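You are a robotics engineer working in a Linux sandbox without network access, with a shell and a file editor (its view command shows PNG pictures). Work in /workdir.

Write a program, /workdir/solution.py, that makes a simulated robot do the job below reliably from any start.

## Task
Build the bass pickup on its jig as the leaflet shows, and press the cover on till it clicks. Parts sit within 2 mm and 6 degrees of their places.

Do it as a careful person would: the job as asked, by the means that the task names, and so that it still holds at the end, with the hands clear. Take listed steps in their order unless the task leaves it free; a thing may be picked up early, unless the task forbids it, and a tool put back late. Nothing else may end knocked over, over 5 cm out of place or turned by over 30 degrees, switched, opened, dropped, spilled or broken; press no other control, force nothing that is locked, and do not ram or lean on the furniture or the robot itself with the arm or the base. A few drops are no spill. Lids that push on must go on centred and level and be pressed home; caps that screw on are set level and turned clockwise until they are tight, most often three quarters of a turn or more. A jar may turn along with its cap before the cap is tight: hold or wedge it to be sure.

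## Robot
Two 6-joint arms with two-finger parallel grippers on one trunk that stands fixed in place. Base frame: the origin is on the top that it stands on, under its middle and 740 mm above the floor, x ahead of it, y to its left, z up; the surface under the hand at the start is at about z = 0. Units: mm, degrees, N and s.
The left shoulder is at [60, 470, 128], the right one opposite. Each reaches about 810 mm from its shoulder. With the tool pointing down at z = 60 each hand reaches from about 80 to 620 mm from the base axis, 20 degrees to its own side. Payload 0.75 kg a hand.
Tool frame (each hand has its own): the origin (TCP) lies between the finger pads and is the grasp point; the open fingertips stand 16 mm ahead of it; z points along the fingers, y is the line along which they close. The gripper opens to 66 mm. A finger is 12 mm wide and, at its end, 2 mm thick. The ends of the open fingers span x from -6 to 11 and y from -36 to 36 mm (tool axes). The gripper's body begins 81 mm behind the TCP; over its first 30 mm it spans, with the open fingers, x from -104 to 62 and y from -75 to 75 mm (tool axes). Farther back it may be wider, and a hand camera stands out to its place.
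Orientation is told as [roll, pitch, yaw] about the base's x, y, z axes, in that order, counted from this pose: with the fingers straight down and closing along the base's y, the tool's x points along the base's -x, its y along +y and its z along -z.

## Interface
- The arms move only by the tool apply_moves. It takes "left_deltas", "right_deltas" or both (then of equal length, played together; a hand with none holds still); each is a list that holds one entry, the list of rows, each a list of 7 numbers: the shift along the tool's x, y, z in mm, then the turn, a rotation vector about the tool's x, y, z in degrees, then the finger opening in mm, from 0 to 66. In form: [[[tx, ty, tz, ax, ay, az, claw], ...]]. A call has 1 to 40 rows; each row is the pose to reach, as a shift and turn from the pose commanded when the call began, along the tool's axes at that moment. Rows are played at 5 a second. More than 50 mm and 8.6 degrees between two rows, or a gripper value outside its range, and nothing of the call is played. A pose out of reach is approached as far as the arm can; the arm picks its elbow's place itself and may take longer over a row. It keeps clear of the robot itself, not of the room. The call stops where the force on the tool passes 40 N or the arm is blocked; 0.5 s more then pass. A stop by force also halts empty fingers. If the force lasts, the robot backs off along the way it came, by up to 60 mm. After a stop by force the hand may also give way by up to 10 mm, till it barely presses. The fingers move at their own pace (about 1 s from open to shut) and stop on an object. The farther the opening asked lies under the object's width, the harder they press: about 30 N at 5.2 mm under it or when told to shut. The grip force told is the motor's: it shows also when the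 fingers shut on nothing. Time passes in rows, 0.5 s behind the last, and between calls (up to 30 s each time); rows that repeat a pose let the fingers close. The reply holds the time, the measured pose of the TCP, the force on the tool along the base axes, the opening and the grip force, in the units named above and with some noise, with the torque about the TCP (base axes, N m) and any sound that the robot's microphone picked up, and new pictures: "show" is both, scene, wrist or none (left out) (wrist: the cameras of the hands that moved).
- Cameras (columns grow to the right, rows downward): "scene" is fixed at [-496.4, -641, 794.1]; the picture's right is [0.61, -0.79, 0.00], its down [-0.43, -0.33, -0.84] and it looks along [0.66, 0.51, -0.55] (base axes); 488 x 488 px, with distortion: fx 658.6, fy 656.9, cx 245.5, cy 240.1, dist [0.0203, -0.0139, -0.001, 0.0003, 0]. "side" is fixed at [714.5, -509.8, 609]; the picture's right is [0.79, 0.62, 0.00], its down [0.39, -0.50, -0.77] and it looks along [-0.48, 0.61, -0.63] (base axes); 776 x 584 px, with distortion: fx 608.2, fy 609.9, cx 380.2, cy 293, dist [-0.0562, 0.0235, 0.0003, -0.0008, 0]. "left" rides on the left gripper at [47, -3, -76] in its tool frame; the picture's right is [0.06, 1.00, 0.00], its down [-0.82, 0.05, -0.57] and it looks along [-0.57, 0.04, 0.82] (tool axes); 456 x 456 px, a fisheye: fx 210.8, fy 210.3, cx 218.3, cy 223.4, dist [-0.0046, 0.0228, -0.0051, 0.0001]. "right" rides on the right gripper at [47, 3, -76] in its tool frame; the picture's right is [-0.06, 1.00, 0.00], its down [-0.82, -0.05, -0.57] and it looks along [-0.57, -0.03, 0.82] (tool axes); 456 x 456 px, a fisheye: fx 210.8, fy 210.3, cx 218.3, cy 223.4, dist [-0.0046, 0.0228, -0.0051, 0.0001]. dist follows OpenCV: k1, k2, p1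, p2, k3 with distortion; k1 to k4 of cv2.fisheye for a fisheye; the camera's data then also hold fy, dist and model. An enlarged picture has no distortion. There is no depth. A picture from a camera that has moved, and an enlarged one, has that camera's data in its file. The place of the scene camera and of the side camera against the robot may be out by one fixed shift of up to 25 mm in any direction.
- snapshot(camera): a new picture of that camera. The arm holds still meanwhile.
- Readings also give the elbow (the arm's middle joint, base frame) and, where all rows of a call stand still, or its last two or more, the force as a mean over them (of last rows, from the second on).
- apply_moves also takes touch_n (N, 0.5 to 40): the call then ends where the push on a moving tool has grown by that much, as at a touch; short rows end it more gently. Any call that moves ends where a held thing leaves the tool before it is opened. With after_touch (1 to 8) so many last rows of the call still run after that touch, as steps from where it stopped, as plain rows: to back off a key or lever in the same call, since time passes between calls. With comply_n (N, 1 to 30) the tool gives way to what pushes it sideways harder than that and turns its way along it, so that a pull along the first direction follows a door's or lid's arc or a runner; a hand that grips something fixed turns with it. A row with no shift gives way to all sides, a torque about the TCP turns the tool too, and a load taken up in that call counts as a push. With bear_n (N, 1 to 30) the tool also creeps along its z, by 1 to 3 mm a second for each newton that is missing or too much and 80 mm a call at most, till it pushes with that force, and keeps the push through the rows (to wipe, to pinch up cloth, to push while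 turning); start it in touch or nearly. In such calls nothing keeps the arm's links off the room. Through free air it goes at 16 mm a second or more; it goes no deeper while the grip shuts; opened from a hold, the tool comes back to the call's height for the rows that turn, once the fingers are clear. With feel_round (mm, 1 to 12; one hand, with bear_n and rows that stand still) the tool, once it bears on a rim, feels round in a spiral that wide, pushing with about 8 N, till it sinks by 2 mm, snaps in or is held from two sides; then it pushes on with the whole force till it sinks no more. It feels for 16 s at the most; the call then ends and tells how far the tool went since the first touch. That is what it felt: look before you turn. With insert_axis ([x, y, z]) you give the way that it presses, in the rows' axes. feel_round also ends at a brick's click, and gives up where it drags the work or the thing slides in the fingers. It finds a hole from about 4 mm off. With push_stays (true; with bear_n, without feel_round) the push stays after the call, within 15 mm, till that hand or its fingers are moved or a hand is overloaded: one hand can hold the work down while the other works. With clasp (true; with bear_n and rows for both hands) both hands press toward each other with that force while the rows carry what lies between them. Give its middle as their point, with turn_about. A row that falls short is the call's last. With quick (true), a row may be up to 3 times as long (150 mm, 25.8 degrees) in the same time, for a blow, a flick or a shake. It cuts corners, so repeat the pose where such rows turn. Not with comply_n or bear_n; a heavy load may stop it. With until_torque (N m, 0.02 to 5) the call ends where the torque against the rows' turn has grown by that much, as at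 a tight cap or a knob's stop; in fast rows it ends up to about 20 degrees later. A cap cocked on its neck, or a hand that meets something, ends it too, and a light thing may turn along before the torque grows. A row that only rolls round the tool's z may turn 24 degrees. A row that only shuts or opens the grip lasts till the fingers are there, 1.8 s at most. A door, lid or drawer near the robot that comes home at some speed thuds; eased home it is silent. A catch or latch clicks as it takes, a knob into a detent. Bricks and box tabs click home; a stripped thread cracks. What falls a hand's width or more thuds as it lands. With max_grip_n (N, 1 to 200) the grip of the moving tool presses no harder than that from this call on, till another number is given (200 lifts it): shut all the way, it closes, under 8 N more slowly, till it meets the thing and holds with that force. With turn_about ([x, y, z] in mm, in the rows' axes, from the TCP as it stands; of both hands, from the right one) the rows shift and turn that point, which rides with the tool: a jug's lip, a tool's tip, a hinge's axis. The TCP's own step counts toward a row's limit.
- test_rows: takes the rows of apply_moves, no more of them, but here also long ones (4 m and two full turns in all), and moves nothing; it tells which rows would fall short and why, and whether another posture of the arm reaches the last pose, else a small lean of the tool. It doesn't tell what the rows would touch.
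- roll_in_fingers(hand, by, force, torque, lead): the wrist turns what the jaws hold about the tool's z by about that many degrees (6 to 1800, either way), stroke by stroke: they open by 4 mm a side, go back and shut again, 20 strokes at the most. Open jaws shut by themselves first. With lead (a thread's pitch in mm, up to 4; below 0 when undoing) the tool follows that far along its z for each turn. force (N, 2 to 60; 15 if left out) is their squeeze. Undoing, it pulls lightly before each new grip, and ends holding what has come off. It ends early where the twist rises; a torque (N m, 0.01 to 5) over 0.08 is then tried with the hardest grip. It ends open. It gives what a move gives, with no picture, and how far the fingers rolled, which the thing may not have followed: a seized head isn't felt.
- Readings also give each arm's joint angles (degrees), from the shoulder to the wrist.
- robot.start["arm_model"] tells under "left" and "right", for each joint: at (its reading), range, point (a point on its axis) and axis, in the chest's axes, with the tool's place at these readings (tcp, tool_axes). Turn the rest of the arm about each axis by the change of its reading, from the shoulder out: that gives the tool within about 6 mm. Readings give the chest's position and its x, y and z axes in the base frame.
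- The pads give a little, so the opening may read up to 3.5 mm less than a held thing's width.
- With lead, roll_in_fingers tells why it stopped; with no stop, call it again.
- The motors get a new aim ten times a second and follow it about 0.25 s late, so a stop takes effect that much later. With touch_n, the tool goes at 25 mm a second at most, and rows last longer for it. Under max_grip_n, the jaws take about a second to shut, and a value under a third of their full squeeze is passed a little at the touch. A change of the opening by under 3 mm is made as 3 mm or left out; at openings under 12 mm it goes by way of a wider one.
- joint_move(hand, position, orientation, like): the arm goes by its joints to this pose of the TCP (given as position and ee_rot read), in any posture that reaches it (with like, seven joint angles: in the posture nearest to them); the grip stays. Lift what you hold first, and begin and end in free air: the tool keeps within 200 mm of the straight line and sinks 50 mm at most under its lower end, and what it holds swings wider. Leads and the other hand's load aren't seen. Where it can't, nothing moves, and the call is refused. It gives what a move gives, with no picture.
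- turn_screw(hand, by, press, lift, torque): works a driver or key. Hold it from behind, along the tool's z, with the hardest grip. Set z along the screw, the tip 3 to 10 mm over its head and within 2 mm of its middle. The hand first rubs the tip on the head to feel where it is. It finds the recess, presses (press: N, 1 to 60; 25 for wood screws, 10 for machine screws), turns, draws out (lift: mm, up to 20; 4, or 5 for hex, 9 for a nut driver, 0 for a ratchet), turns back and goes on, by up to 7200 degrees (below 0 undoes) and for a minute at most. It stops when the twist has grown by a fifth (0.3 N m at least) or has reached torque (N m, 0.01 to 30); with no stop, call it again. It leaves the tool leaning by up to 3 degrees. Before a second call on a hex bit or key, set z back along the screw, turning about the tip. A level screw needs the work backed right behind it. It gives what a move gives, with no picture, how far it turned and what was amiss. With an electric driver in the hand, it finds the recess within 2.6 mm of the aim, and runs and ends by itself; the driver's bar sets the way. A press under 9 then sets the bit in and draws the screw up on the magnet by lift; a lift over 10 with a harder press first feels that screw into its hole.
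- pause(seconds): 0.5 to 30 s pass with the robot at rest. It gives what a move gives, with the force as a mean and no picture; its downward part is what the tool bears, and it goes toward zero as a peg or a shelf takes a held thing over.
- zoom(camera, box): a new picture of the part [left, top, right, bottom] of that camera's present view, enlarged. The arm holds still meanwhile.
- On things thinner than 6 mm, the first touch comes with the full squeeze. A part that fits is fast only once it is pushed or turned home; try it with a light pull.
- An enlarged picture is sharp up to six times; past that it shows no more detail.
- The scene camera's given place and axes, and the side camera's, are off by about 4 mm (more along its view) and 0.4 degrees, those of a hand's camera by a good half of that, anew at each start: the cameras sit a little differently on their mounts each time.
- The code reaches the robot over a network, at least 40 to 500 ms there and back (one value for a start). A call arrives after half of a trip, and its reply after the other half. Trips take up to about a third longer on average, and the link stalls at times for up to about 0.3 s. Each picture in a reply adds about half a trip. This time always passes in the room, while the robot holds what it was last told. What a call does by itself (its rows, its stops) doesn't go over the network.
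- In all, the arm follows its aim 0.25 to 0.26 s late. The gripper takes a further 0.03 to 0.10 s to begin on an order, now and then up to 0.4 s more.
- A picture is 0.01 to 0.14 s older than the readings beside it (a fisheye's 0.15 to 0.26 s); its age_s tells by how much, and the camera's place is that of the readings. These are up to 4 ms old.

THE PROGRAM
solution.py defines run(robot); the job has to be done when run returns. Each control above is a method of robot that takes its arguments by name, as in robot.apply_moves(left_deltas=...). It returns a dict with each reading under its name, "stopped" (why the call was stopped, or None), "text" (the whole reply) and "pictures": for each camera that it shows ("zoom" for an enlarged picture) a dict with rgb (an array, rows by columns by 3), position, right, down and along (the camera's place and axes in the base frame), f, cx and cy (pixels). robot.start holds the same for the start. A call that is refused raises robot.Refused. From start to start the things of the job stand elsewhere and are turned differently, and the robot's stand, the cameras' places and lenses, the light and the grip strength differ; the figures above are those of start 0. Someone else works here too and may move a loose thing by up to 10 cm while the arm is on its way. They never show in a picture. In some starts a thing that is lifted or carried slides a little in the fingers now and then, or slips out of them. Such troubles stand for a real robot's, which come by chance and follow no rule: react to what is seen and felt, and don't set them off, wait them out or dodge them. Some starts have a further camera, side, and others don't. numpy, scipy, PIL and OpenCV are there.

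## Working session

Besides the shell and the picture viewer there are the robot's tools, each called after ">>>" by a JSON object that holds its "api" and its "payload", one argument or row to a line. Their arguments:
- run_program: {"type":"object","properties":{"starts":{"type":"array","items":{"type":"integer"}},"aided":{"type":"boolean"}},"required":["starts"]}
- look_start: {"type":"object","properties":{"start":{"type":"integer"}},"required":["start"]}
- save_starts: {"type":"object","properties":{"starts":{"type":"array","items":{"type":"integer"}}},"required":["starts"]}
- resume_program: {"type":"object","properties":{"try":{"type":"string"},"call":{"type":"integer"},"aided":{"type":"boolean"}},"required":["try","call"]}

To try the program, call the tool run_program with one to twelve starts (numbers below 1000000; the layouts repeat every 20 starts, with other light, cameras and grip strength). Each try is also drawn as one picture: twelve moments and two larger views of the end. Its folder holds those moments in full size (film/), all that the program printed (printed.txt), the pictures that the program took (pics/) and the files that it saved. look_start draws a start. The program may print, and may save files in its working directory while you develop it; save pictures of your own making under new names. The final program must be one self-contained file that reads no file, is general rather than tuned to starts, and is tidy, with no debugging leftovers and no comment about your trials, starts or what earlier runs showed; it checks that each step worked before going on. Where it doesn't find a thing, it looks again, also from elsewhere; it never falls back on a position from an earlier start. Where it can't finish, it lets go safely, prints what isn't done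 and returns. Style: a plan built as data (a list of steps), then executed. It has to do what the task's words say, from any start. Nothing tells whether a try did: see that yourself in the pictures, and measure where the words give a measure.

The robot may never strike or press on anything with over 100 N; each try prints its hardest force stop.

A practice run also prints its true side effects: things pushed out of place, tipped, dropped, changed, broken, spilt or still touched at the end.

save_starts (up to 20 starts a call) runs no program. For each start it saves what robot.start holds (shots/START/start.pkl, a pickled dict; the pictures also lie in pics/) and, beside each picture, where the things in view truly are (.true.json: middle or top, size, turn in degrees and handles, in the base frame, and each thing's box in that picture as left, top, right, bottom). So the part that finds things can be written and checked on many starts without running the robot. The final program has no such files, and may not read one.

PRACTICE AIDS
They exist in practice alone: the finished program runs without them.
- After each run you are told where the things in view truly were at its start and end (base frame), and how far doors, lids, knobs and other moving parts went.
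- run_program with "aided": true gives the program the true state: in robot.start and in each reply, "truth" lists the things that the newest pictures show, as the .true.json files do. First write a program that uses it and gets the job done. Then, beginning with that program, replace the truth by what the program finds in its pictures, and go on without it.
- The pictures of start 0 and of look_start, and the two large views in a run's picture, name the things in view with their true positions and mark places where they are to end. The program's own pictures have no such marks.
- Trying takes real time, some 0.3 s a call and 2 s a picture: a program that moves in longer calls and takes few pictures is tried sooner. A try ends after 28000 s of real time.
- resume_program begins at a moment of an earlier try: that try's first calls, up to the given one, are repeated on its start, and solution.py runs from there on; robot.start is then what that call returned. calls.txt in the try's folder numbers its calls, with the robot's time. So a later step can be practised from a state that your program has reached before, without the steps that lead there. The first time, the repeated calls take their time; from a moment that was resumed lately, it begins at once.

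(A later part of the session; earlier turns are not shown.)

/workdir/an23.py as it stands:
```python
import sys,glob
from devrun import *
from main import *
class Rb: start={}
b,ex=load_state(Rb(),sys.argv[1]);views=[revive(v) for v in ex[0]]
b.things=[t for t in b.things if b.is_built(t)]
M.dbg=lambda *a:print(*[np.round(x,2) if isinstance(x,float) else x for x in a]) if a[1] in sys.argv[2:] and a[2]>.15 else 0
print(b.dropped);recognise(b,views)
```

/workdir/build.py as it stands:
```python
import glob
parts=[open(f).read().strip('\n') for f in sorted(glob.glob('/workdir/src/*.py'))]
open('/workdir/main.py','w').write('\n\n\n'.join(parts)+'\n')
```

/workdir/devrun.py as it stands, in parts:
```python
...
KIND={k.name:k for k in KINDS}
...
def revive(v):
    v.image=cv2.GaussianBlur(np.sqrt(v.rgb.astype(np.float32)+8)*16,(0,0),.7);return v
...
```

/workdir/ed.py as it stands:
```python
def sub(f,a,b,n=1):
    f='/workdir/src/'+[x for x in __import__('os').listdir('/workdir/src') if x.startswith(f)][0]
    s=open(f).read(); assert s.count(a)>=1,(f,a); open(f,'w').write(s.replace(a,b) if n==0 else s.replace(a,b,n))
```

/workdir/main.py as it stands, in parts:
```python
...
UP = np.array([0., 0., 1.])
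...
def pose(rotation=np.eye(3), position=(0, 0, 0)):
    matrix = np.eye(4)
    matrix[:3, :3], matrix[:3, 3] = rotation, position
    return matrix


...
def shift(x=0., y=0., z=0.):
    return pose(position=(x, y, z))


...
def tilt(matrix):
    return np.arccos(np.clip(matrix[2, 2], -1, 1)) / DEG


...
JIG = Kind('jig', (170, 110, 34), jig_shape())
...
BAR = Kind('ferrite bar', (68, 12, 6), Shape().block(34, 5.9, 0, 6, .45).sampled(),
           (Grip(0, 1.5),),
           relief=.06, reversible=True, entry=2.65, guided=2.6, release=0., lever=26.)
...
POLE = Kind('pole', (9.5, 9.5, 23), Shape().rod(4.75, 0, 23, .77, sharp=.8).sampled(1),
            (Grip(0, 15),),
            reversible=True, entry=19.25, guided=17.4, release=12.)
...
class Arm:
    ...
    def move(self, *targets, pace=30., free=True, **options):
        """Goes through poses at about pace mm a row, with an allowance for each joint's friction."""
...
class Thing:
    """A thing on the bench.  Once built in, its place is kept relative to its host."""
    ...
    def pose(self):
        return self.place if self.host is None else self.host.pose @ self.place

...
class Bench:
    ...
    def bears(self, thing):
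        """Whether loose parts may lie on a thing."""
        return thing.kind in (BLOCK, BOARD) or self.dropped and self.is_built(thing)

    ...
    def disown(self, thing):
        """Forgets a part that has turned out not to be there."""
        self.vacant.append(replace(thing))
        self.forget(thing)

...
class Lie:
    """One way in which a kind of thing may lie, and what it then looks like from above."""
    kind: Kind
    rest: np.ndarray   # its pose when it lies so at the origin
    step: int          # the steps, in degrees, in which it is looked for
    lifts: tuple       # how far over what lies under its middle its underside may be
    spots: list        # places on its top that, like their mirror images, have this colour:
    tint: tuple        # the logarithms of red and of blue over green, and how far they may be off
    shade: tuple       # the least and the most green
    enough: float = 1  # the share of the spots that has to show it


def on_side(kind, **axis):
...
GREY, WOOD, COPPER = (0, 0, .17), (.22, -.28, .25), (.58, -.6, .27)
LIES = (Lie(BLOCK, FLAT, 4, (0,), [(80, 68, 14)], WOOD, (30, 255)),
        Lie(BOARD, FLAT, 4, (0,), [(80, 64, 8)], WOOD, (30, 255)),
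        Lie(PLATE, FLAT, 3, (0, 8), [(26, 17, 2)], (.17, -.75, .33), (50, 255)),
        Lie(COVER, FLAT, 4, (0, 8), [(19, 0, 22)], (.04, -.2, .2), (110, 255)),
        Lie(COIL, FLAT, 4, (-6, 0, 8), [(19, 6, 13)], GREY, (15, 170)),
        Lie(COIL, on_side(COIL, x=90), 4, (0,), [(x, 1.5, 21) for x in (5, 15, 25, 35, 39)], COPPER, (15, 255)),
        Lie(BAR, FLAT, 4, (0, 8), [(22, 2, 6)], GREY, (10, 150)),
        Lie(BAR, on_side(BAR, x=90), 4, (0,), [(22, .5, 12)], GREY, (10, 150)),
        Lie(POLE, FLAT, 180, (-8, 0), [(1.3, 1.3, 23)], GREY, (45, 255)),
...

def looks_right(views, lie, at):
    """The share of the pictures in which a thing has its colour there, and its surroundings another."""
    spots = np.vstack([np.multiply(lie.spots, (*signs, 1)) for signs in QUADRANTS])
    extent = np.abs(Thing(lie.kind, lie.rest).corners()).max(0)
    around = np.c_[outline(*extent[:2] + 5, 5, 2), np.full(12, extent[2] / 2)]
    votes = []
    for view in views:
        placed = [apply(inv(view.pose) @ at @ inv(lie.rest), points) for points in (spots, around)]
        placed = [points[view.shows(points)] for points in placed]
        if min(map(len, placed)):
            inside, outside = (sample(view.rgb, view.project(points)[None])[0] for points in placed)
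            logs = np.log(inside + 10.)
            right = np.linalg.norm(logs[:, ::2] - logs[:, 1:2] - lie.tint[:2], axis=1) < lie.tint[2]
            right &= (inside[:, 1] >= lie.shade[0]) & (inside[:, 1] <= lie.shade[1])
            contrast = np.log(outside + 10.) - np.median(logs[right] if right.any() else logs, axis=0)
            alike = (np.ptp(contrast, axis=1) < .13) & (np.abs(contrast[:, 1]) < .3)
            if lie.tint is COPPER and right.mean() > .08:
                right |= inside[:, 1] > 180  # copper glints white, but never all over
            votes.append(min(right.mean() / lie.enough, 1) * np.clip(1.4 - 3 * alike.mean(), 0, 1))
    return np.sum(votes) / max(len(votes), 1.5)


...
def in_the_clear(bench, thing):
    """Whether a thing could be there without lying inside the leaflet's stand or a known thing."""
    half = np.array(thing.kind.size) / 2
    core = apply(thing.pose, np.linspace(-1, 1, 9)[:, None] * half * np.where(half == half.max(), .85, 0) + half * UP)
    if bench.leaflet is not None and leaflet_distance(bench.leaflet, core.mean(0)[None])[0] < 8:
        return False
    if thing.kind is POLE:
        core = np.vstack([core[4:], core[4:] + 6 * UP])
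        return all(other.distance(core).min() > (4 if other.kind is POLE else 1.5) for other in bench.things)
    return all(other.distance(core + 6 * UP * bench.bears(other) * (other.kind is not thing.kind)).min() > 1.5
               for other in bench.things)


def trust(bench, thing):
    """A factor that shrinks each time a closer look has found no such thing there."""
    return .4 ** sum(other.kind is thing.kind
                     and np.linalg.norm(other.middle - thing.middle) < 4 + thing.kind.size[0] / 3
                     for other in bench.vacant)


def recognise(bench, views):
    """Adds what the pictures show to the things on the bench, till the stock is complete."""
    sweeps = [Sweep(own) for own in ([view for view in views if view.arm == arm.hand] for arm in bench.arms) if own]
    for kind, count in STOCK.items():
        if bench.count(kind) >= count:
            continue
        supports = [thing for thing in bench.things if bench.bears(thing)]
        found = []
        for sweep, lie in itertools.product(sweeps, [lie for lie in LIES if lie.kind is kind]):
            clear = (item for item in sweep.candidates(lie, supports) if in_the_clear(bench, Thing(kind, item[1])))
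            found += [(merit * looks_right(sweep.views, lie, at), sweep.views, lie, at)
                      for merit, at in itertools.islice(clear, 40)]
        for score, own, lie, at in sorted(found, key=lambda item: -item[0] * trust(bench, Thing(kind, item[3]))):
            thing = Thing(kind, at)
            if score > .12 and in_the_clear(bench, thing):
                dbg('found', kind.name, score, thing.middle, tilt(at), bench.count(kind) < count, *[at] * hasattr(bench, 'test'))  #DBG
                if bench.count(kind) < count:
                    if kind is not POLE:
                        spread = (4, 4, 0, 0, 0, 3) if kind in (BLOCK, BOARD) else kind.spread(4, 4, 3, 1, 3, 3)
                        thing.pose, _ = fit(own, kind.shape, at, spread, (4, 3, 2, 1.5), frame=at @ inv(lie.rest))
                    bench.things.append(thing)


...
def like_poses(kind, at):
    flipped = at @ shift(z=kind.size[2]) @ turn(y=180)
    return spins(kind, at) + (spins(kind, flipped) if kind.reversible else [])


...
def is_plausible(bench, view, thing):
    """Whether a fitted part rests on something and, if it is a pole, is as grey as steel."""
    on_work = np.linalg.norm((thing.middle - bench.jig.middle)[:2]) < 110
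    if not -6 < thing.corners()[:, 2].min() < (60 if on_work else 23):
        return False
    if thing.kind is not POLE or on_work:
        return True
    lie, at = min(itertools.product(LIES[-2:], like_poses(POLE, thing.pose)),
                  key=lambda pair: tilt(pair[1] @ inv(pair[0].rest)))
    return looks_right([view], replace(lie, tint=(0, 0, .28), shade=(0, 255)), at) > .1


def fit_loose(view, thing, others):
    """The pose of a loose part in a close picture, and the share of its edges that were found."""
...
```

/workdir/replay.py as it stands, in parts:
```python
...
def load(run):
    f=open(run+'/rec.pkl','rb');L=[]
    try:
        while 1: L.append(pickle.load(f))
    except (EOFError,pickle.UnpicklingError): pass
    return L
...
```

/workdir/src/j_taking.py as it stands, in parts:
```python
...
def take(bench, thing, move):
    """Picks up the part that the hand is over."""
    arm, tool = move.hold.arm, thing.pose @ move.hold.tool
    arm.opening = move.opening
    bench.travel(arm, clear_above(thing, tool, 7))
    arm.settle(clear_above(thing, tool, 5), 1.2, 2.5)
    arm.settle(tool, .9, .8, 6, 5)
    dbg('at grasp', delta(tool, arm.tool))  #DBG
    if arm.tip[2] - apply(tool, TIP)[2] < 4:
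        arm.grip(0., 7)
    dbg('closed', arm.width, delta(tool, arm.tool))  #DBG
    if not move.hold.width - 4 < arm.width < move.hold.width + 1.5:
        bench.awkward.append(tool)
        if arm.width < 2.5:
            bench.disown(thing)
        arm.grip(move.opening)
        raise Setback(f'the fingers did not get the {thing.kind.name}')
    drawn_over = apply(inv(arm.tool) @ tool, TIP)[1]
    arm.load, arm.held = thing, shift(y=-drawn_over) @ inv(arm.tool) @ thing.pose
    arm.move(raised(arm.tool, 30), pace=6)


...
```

View /workdir/v/m.png

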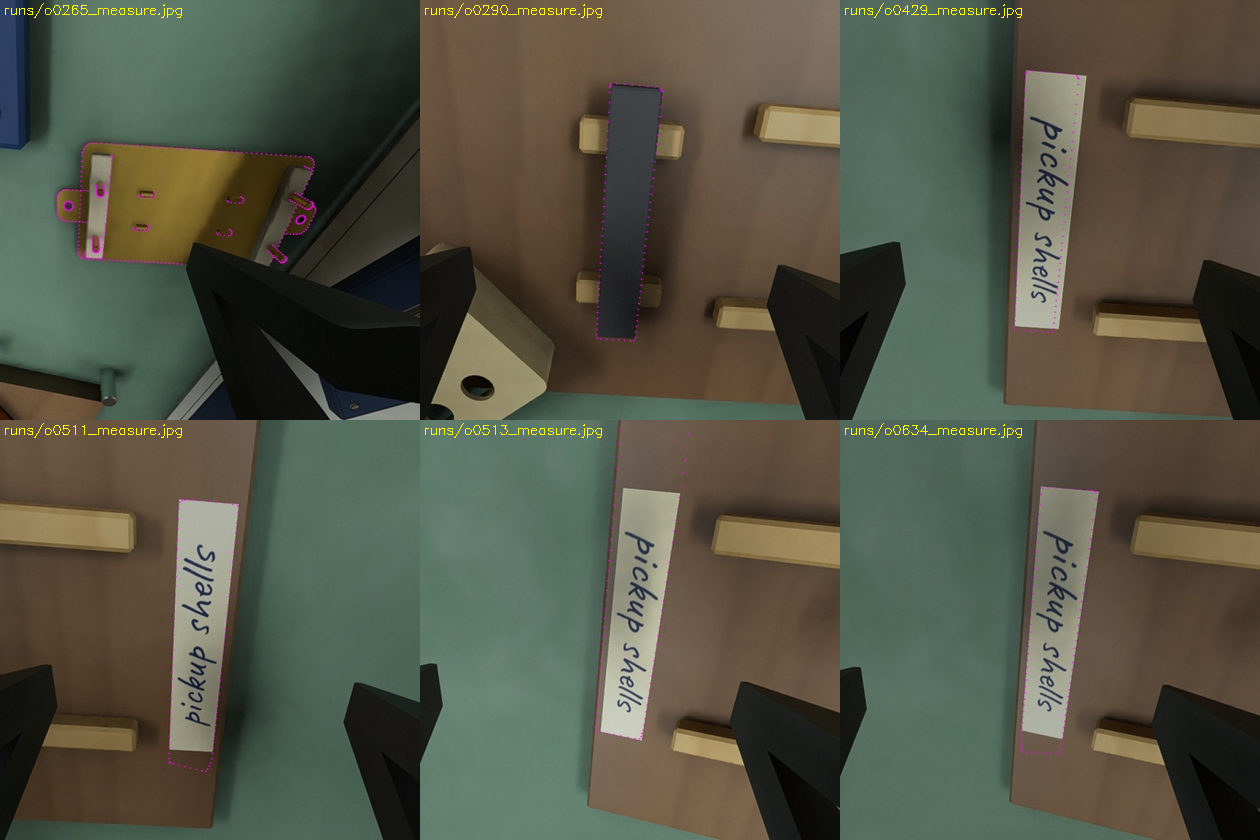

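```bash
cd /workdir; python - <<'E'
from ed import sub
sub('h_','''    enough: float = 1  # the share of the spots that has to show it
''','''    enough: float = 1  # the share of the spots that has to show it
    glare: float = 9   # how many times as bright as its surroundings it may be
''')
sub('h_','''            right &= (inside[:, 1] >= lie.shade[0]) & (inside[:, 1] <= lie.shade[1])
''','''            brightest = min(lie.shade[1], lie.glare * np.median(outside[:, 1]))
            right &= (inside[:, 1] >= lie.shade[0]) & (inside[:, 1] <= brightest)
''')
sub('h_',"[(22, 2, 6)], GREY, (10, 150))","[(22, 2, 6)], GREY, (10, 150), glare=1.35)")
sub('h_',"[(22, .5, 12)], GREY, (10, 150))","[(22, .5, 12)], GREY, (10, 150), glare=1.35)")
sub('h_',"core + 6 * UP * bench.bears(other)","core + 9 * UP * bench.bears(other)")
sub('j_','''    """Whether a fitted part rests on something and, if it is a pole, is as grey as steel."""''','''    """Whether a fitted part rests on something and, if its outline says little, has its colour too."""''')
sub('j_','''    if thing.kind is not POLE or on_work:
        return True
    lie, at = min(itertools.product(LIES[-2:], like_poses(POLE, thing.pose)),
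                  key=lambda pair: tilt(pair[1] @ inv(pair[0].rest)))
    return looks_right([view], replace(lie, tint=(0, 0, .28), shade=(0, 255)), at) > .1
''','''    if thing.kind not in (POLE, BAR) or on_work:
        return True
    lie, at = min(itertools.product(lies(thing.kind), like_poses(thing.kind, thing.pose)),
                  key=lambda pair: tilt(pair[1] @ inv(pair[0].rest)))
    return looks_right([view], replace(lie, tint=(0, 0, .28), shade=(0, 255), glare=1.2 * lie.glare), at) > .1
''')
sub('h_',"itertools.product(sweeps, [lie for lie in LIES if lie.kind is kind])","itertools.product(sweeps, lies(kind))")
sub('h_','''def looks_right(''','''def lies(kind):
    return [lie for lie in LIES if lie.kind is kind]


def looks_right(''')
E
python build.py; for n in 358 426; do python an23.py runs/029_start204/s0${n}_survey.pkl 'ferrite bar'; done; cat an18.py | head -30
```

```text
True
found ferrite bar 0.45 [317.  78.  11.] 0.0 True
True
found ferrite bar 0.49 [316.  78.  11.] 0.0 True
import sys,glob,re
from devrun import *
from main import *
kinds=sys.argv[1].split(',');pat=sys.argv[2:]
for d in pat:
  L={int(l[1:].split()[0]):l.split('] ',1)[1].strip() for l in open(d+'/dbg.txt') if '] measure' in l}
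  for f in sorted(glob.glob(d+'/k*_measure.pkl')):
    v,(kn,P),oth=pickle.load(open(f,'rb'));n=int(re.search(r'k(\d+)_',f).group(1))
    if kn.split()[-1] not in kinds: continue
    revive(v);k=KIND[kn];th=Thing(k,P);oth=[(KIND[a].shape,b) for a,b in oth]
    at,q=fit_loose(v,th,oth)
    if at is None: print(d[5:],n,'none');continue
    lie,like=min(((l,p) for l in LIES if l.kind is k for p in like_poses(k,at)),key=lambda a:tilt(a[1]@inv(a[0].rest)))
    spots=np.vstack([np.multiply(lie.spots,(*sg,1)) for sg in QUADRANTS]);p=apply(inv(v.pose)@like@inv(lie.rest),spots);p=p[v.shows(p,oth)]
    c=sample(v.rgb,v.project(p)[None])[0] if len(p) else np.zeros((1,3));lg=np.log(c+10.);t=lg[:,::2]-lg[:,1:2]
    print(d[5:],n,kn[-4:],'%.2f'%q,delta(P,at),'| old',L.get(n,'').split(kn)[-1][:5],'tilt %.0f'%tilt(lie.rest),'look %.2f'%(1.5*looks_right([v],lie,like)),'tint',np.median(t,0),'g',int(np.median(c[:,1])),flush=True)
```

```bash
cd /workdir; cat > an25.py <<'E'
import sys,glob,re
from devrun import *
from main import *
class B: jig=Thing(JIG,shift(2000))
out=[]
for d in sys.argv[1:]:
  for f in sorted(glob.glob(d+'/k*_measure.pkl')):
    v,(kn,P),oth=pickle.load(open(f,'rb'))
    if kn!='ferrite bar': continue
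    revive(v);k=KIND[kn];th=Thing(k,P);oth=[(KIND[a].shape,b) for a,b in oth]
    at,q=fit_loose(v,th,oth)
    lie=LIES[6];like=min(like_poses(k,at),key=tilt)
    ok=[g for g in (.6,.8,1,1.2,1.4,1.6,2,3) if looks_right([v],replace(lie,tint=(0,0,.28),shade=(0,255),glare=g),like)>.1]
    out.append('%s q%.2f %s g%s'%(d[5:].replace('_start','/'),q,is_plausible(B,v,Thing(k,at)),ok[:1]))
print('; '.join(out))
E
python an25.py runs/02[1369]_*; export OMP_NUM_THREADS=1; (python det4.py runs/026_start{113,100,102,103,105,106} runs/023_start{19,24}  > v/d1.txt 2>&1 &) ; timeout 400 python det4.py runs/020_start{26,48,29,31} runs/021_start{22,33,16} runs/023_start38 > v/d2.txt 2>&1; sleep 10; cat v/d1.txt v/d2.txt | sed -E 's/\| (block|board|pole) [^|]*//g' | cut -c1-220
```

```text
021/14 q0.66 True g[0.6]; 021/16 q0.73 True g[0.6]; 021/19 q0.71 True g[0.6]; 021/22 q0.68 True g[0.6]; 021/26 q0.69 True g[0.6]; 021/26 q0.60 True g[0.6]; 021/26 q0.84 True g[0.6]; 021/29 q0.71 True g[0.6]; 021/29 q0.69 True g[0.6]; 021/33 q0.83 True g[0.6]; 021/33 q0.61 True g[0.6]; 021/48 q0.60 True g[0.6]; 023/17 q0.71 True g[0.6]; 023/19 q0.66 True g[0.6]; 023/21 q0.86 True g[0.6]; 023/24 q0.70 True g[0.6]; 023/27 q0.70 True g[0.6]; 023/35 q0.64 True g[0.6]; 023/38 q0.62 True g[0.6]; 023/48 q0.63 True g[0.6]; 026/100 q0.69 True g[0.6]; 026/102 q0.61 True g[0.6]; 026/103 q0.67 True g[0.6]; 026/105 q0.76 True g[0.6]; 026/106 q0.85 True g[0.6]; 026/113 q0.66 True g[0.6]; 029/201 q0.71 True g[0.6]; 029/204 q0.71 True g[0.6]; 029/204 q0.81 False g[2]; 029/204 q0.61 False g[3]; 029/204 q0.52 True g[0.8]; 029/204 q0.81 True g[1.6]; 029/204 q0.85 False g[2]; 029/204 q0.80 False g[2]; 029/204 q0.65 True g[1.6]; 029/215 q0.79 True g[0.6]
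026_start113: | baseplate .38 (0.15) | cover .66 | coil .51 .51 | bar .60 (0.20) 
026_start100: | baseplate .40 (0.19) | cover .68 | coil .60 .57 | bar .63 (0.13) 
026_start102: | baseplate .43 (0.17) | cover .68 | coil .61 .59 | bar .57 (0.40) 
026_start103: | baseplate .41 (0.16) | cover .52 (0.16) | coil .57 .47 (0.16) | bar .51 
026_start105: | baseplate .34 (0.14) | cover .69 | coil .61 .55 | bar .59 
026_start106: | baseplate .32 (0.13) | cover .70 | coil .64 .59 (0.14) | bar .63 (0.36) 
023_start19: | baseplate .32 (0.16) | cover .68 | coil .60 .58 (0.14) | bar .46 (0.21) 
023_start24: | baseplate .38 (0.14) | cover .68 | coil .63 .58 | bar .56 (0.18) 
020_start26: | baseplate .40 (0.17) | cover .70 | coil .62 .57 (0.13) | bar .65 (0.15) 
020_start48: | baseplate .43 (0.13) | cover .71 (0.13) | coil .62 .42 | bar .58 
020_start29: | baseplate .45 (0.21) | cover .52 | coil .65 .61 | bar .57 (0.15) 
020_start31: | baseplate .40 | cover .61 | coil .66 .63 | bar .60 
021_start22: | baseplate .38 (0.15) | cover .64 (0.14) | coil .62 .61 | bar .43 (0.25) 
021_start33: | baseplate .31 | cover .65 | coil .51 .48 (0.12) | bar .46 (0.16) 
021_start16: | baseplate .30 (0.14) | cover .73 | coil .51 .49 | bar .51 (0.36) 
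023_start38: | baseplate .29 | cover .76 | coil .58 .53 | bar .54 
```

```bash
cd /workdir; python - <<'E'
from ed import sub
sub('j_',"glare=1.2 * lie.glare","glare=.85 * lie.glare")
E
python build.py; python an23.py runs/026_start102/s0107_survey.pkl 'ferrite bar' & python an23.py $(ls runs/026_start106/s*_survey.pkl | head -1) 'ferrite bar'; wait; python an23.py $(ls runs/021_start16/s*_survey.pkl | head -1) 'ferrite bar' &  python an23.py $(ls runs/021_start22/s*_survey.pkl | head -1) 'ferrite bar'; wait
```

```text
False
found ferrite bar 0.63 [322. 243.  19.] 0.0 True
found ferrite bar 0.36 [325. 244.  14.] 90.0 False
found ferrite bar 0.35 [319. 244.  14.] 90.0 False
False
found ferrite bar 0.57 [240. 228.  19.] 0.0 True
found ferrite bar 0.4 [100. -69.   3.] 0.0 False
found ferrite bar 0.25 [288. -82.   6.] 90.0 False
found ferrite bar 0.25 [102. -78.  11.] 0.0 False
found ferrite bar 0.16 [101. -86.   3.] 0.0 False
False
found ferrite bar 0.43 [240. 228.  19.] 0.0 True
found ferrite bar 0.25 [288. -82.   6.] 90.0 False
found ferrite bar 0.16 [100. -70.   3.] 0.0 False
False
found ferrite bar 0.51 [328. 247.  19.] 0.0 True
found ferrite bar 0.36 [331. 247.  14.] 90.0 False
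found ferrite bar 0.35 [325. 247.  14.] 90.0 False
```

```bash
cd /workdir; python - <<'E'
from ed import sub
sub('h_','''    glare: float = 9   # how many times as bright as its surroundings it may be
''','''    odds: float = 1    # how likely it is to lie so
''')
sub('h_',"[(22, 2, 6)], GREY, (10, 150), glare=1.35)","[(22, 2, 6)], GREY, (10, 150))")
sub('h_',"[(22, .5, 12)], GREY, (10, 150), glare=1.35)","[(22, .5, 12)], GREY, (10, 150), odds=.6)")
sub('h_','''def looks_right(views, lie, at):
    """The share of the pictures in which a thing has its colour there, and its surroundings another."""''',
'''def looks_right(views, lie, at, dark=False):
    """The share of the pictures in which a thing has its colour there, and its surroundings another."""''')
sub('h_',"brightest = min(lie.shade[1], lie.glare * np.median(outside[:, 1]))","brightest = 1.15 * np.median(outside[:, 1]) if dark else lie.shade[1]")
sub('h_',"found += [(merit * looks_right","found += [(merit * lie.odds * looks_right")
sub('j_',"shade=(0, 255), glare=.85 * lie.glare), at) > .1","shade=(0, 255)), at, dark=thing.kind is BAR) > .1")
sub('h_','''    return .4 ** sum(other.kind is thing.kind
''','''    return .4 ** sum(other.kind is thing.kind and abs(abs(other.pose[2, 2]) - abs(thing.pose[2, 2])) < .5
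''')
sub('j_','''        if arm.width < 2.5:
            bench.disown(thing)
''','''        if arm.width < move.opening - 3:
            bench.disown(thing)
''')
E
python build.py; sed -n '/^def take/,/^def sight_held/p' src/j_taking.py
```

```text
def take(bench, thing, move):
    """Picks up the part that the hand is over."""
    arm, tool = move.hold.arm, thing.pose @ move.hold.tool
    arm.opening = move.opening
    bench.travel(arm, clear_above(thing, tool, 7))
    arm.settle(clear_above(thing, tool, 5), 1.2, 2.5)
    arm.settle(tool, .9, .8, 6, 5)
    dbg('at grasp', delta(tool, arm.tool))  #DBG
    if arm.tip[2] - apply(tool, TIP)[2] < 4:
        arm.grip(0., 7)
    dbg('closed', arm.width, delta(tool, arm.tool))  #DBG
    if not move.hold.width - 4 < arm.width < move.hold.width + 1.5:
        bench.awkward.append(tool)
        if arm.width < move.opening - 3:
            bench.disown(thing)
        arm.grip(move.opening)
        raise Setback(f'the fingers did not get the {thing.kind.name}')
    drawn_over = apply(inv(arm.tool) @ tool, TIP)[1]
    arm.load, arm.held = thing, shift(y=-drawn_over) @ inv(arm.tool) @ thing.pose
    arm.move(raised(arm.tool, 30), pace=6)


def sight_held(arm, view, others=(), radius=0.):
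```

```bash
cd /workdir; ls; wc -l src/*.py
```

```text
__pycache__
an1.py
an10.py
an11.py
an12.py
an13.py
an14.py
an15.py
an16.py
an17.py
an18.py
an19.py
an2.py
an2.txt
an20.py
an21.py
an22.py
an23.py
an24.py
an25.py
an3.py
an4.py
an5.py
an6.py
an7.py
an8.py
an9.py
build.py
cal_008_start16_left.pkl
cal_008_start16_right.pkl
cal_008_start1_left.pkl
cal_008_start1_right.pkl
cam.py
clean.py
det.py
det1.py
det2.py
det3.py
det4.py
dev.py
devrun.py
ed.py
exp_full.py
faultlist.py
faults.py
final.py
fit.py
fits.pkl
geo.py
kin.py
lay.py
lg.sh
main.py
mont.py
pics
plan0.py
plan1.py
plan2.py
plan3.py
plan4.py
plan5.py
plan6.py
plot.py
rep.py
replay.py
runs
shots
solution.py
solution_025.py
src
src_018
src_020
src_023
src_ctx3
start0
v
which
wrapper.py
   85 src/a_geometry.py
  224 src/b_shapes.py
  167 src/c_vision.py
  248 src/d_arm.py
   67 src/e_finding.py
  220 src/f_bench.py
  105 src/g_calibration.py
  198 src/h_survey.py
  153 src/i_handling.py
  159 src/j_taking.py
  188 src/k_seating.py
   96 src/l_job.py
 1910 total
```

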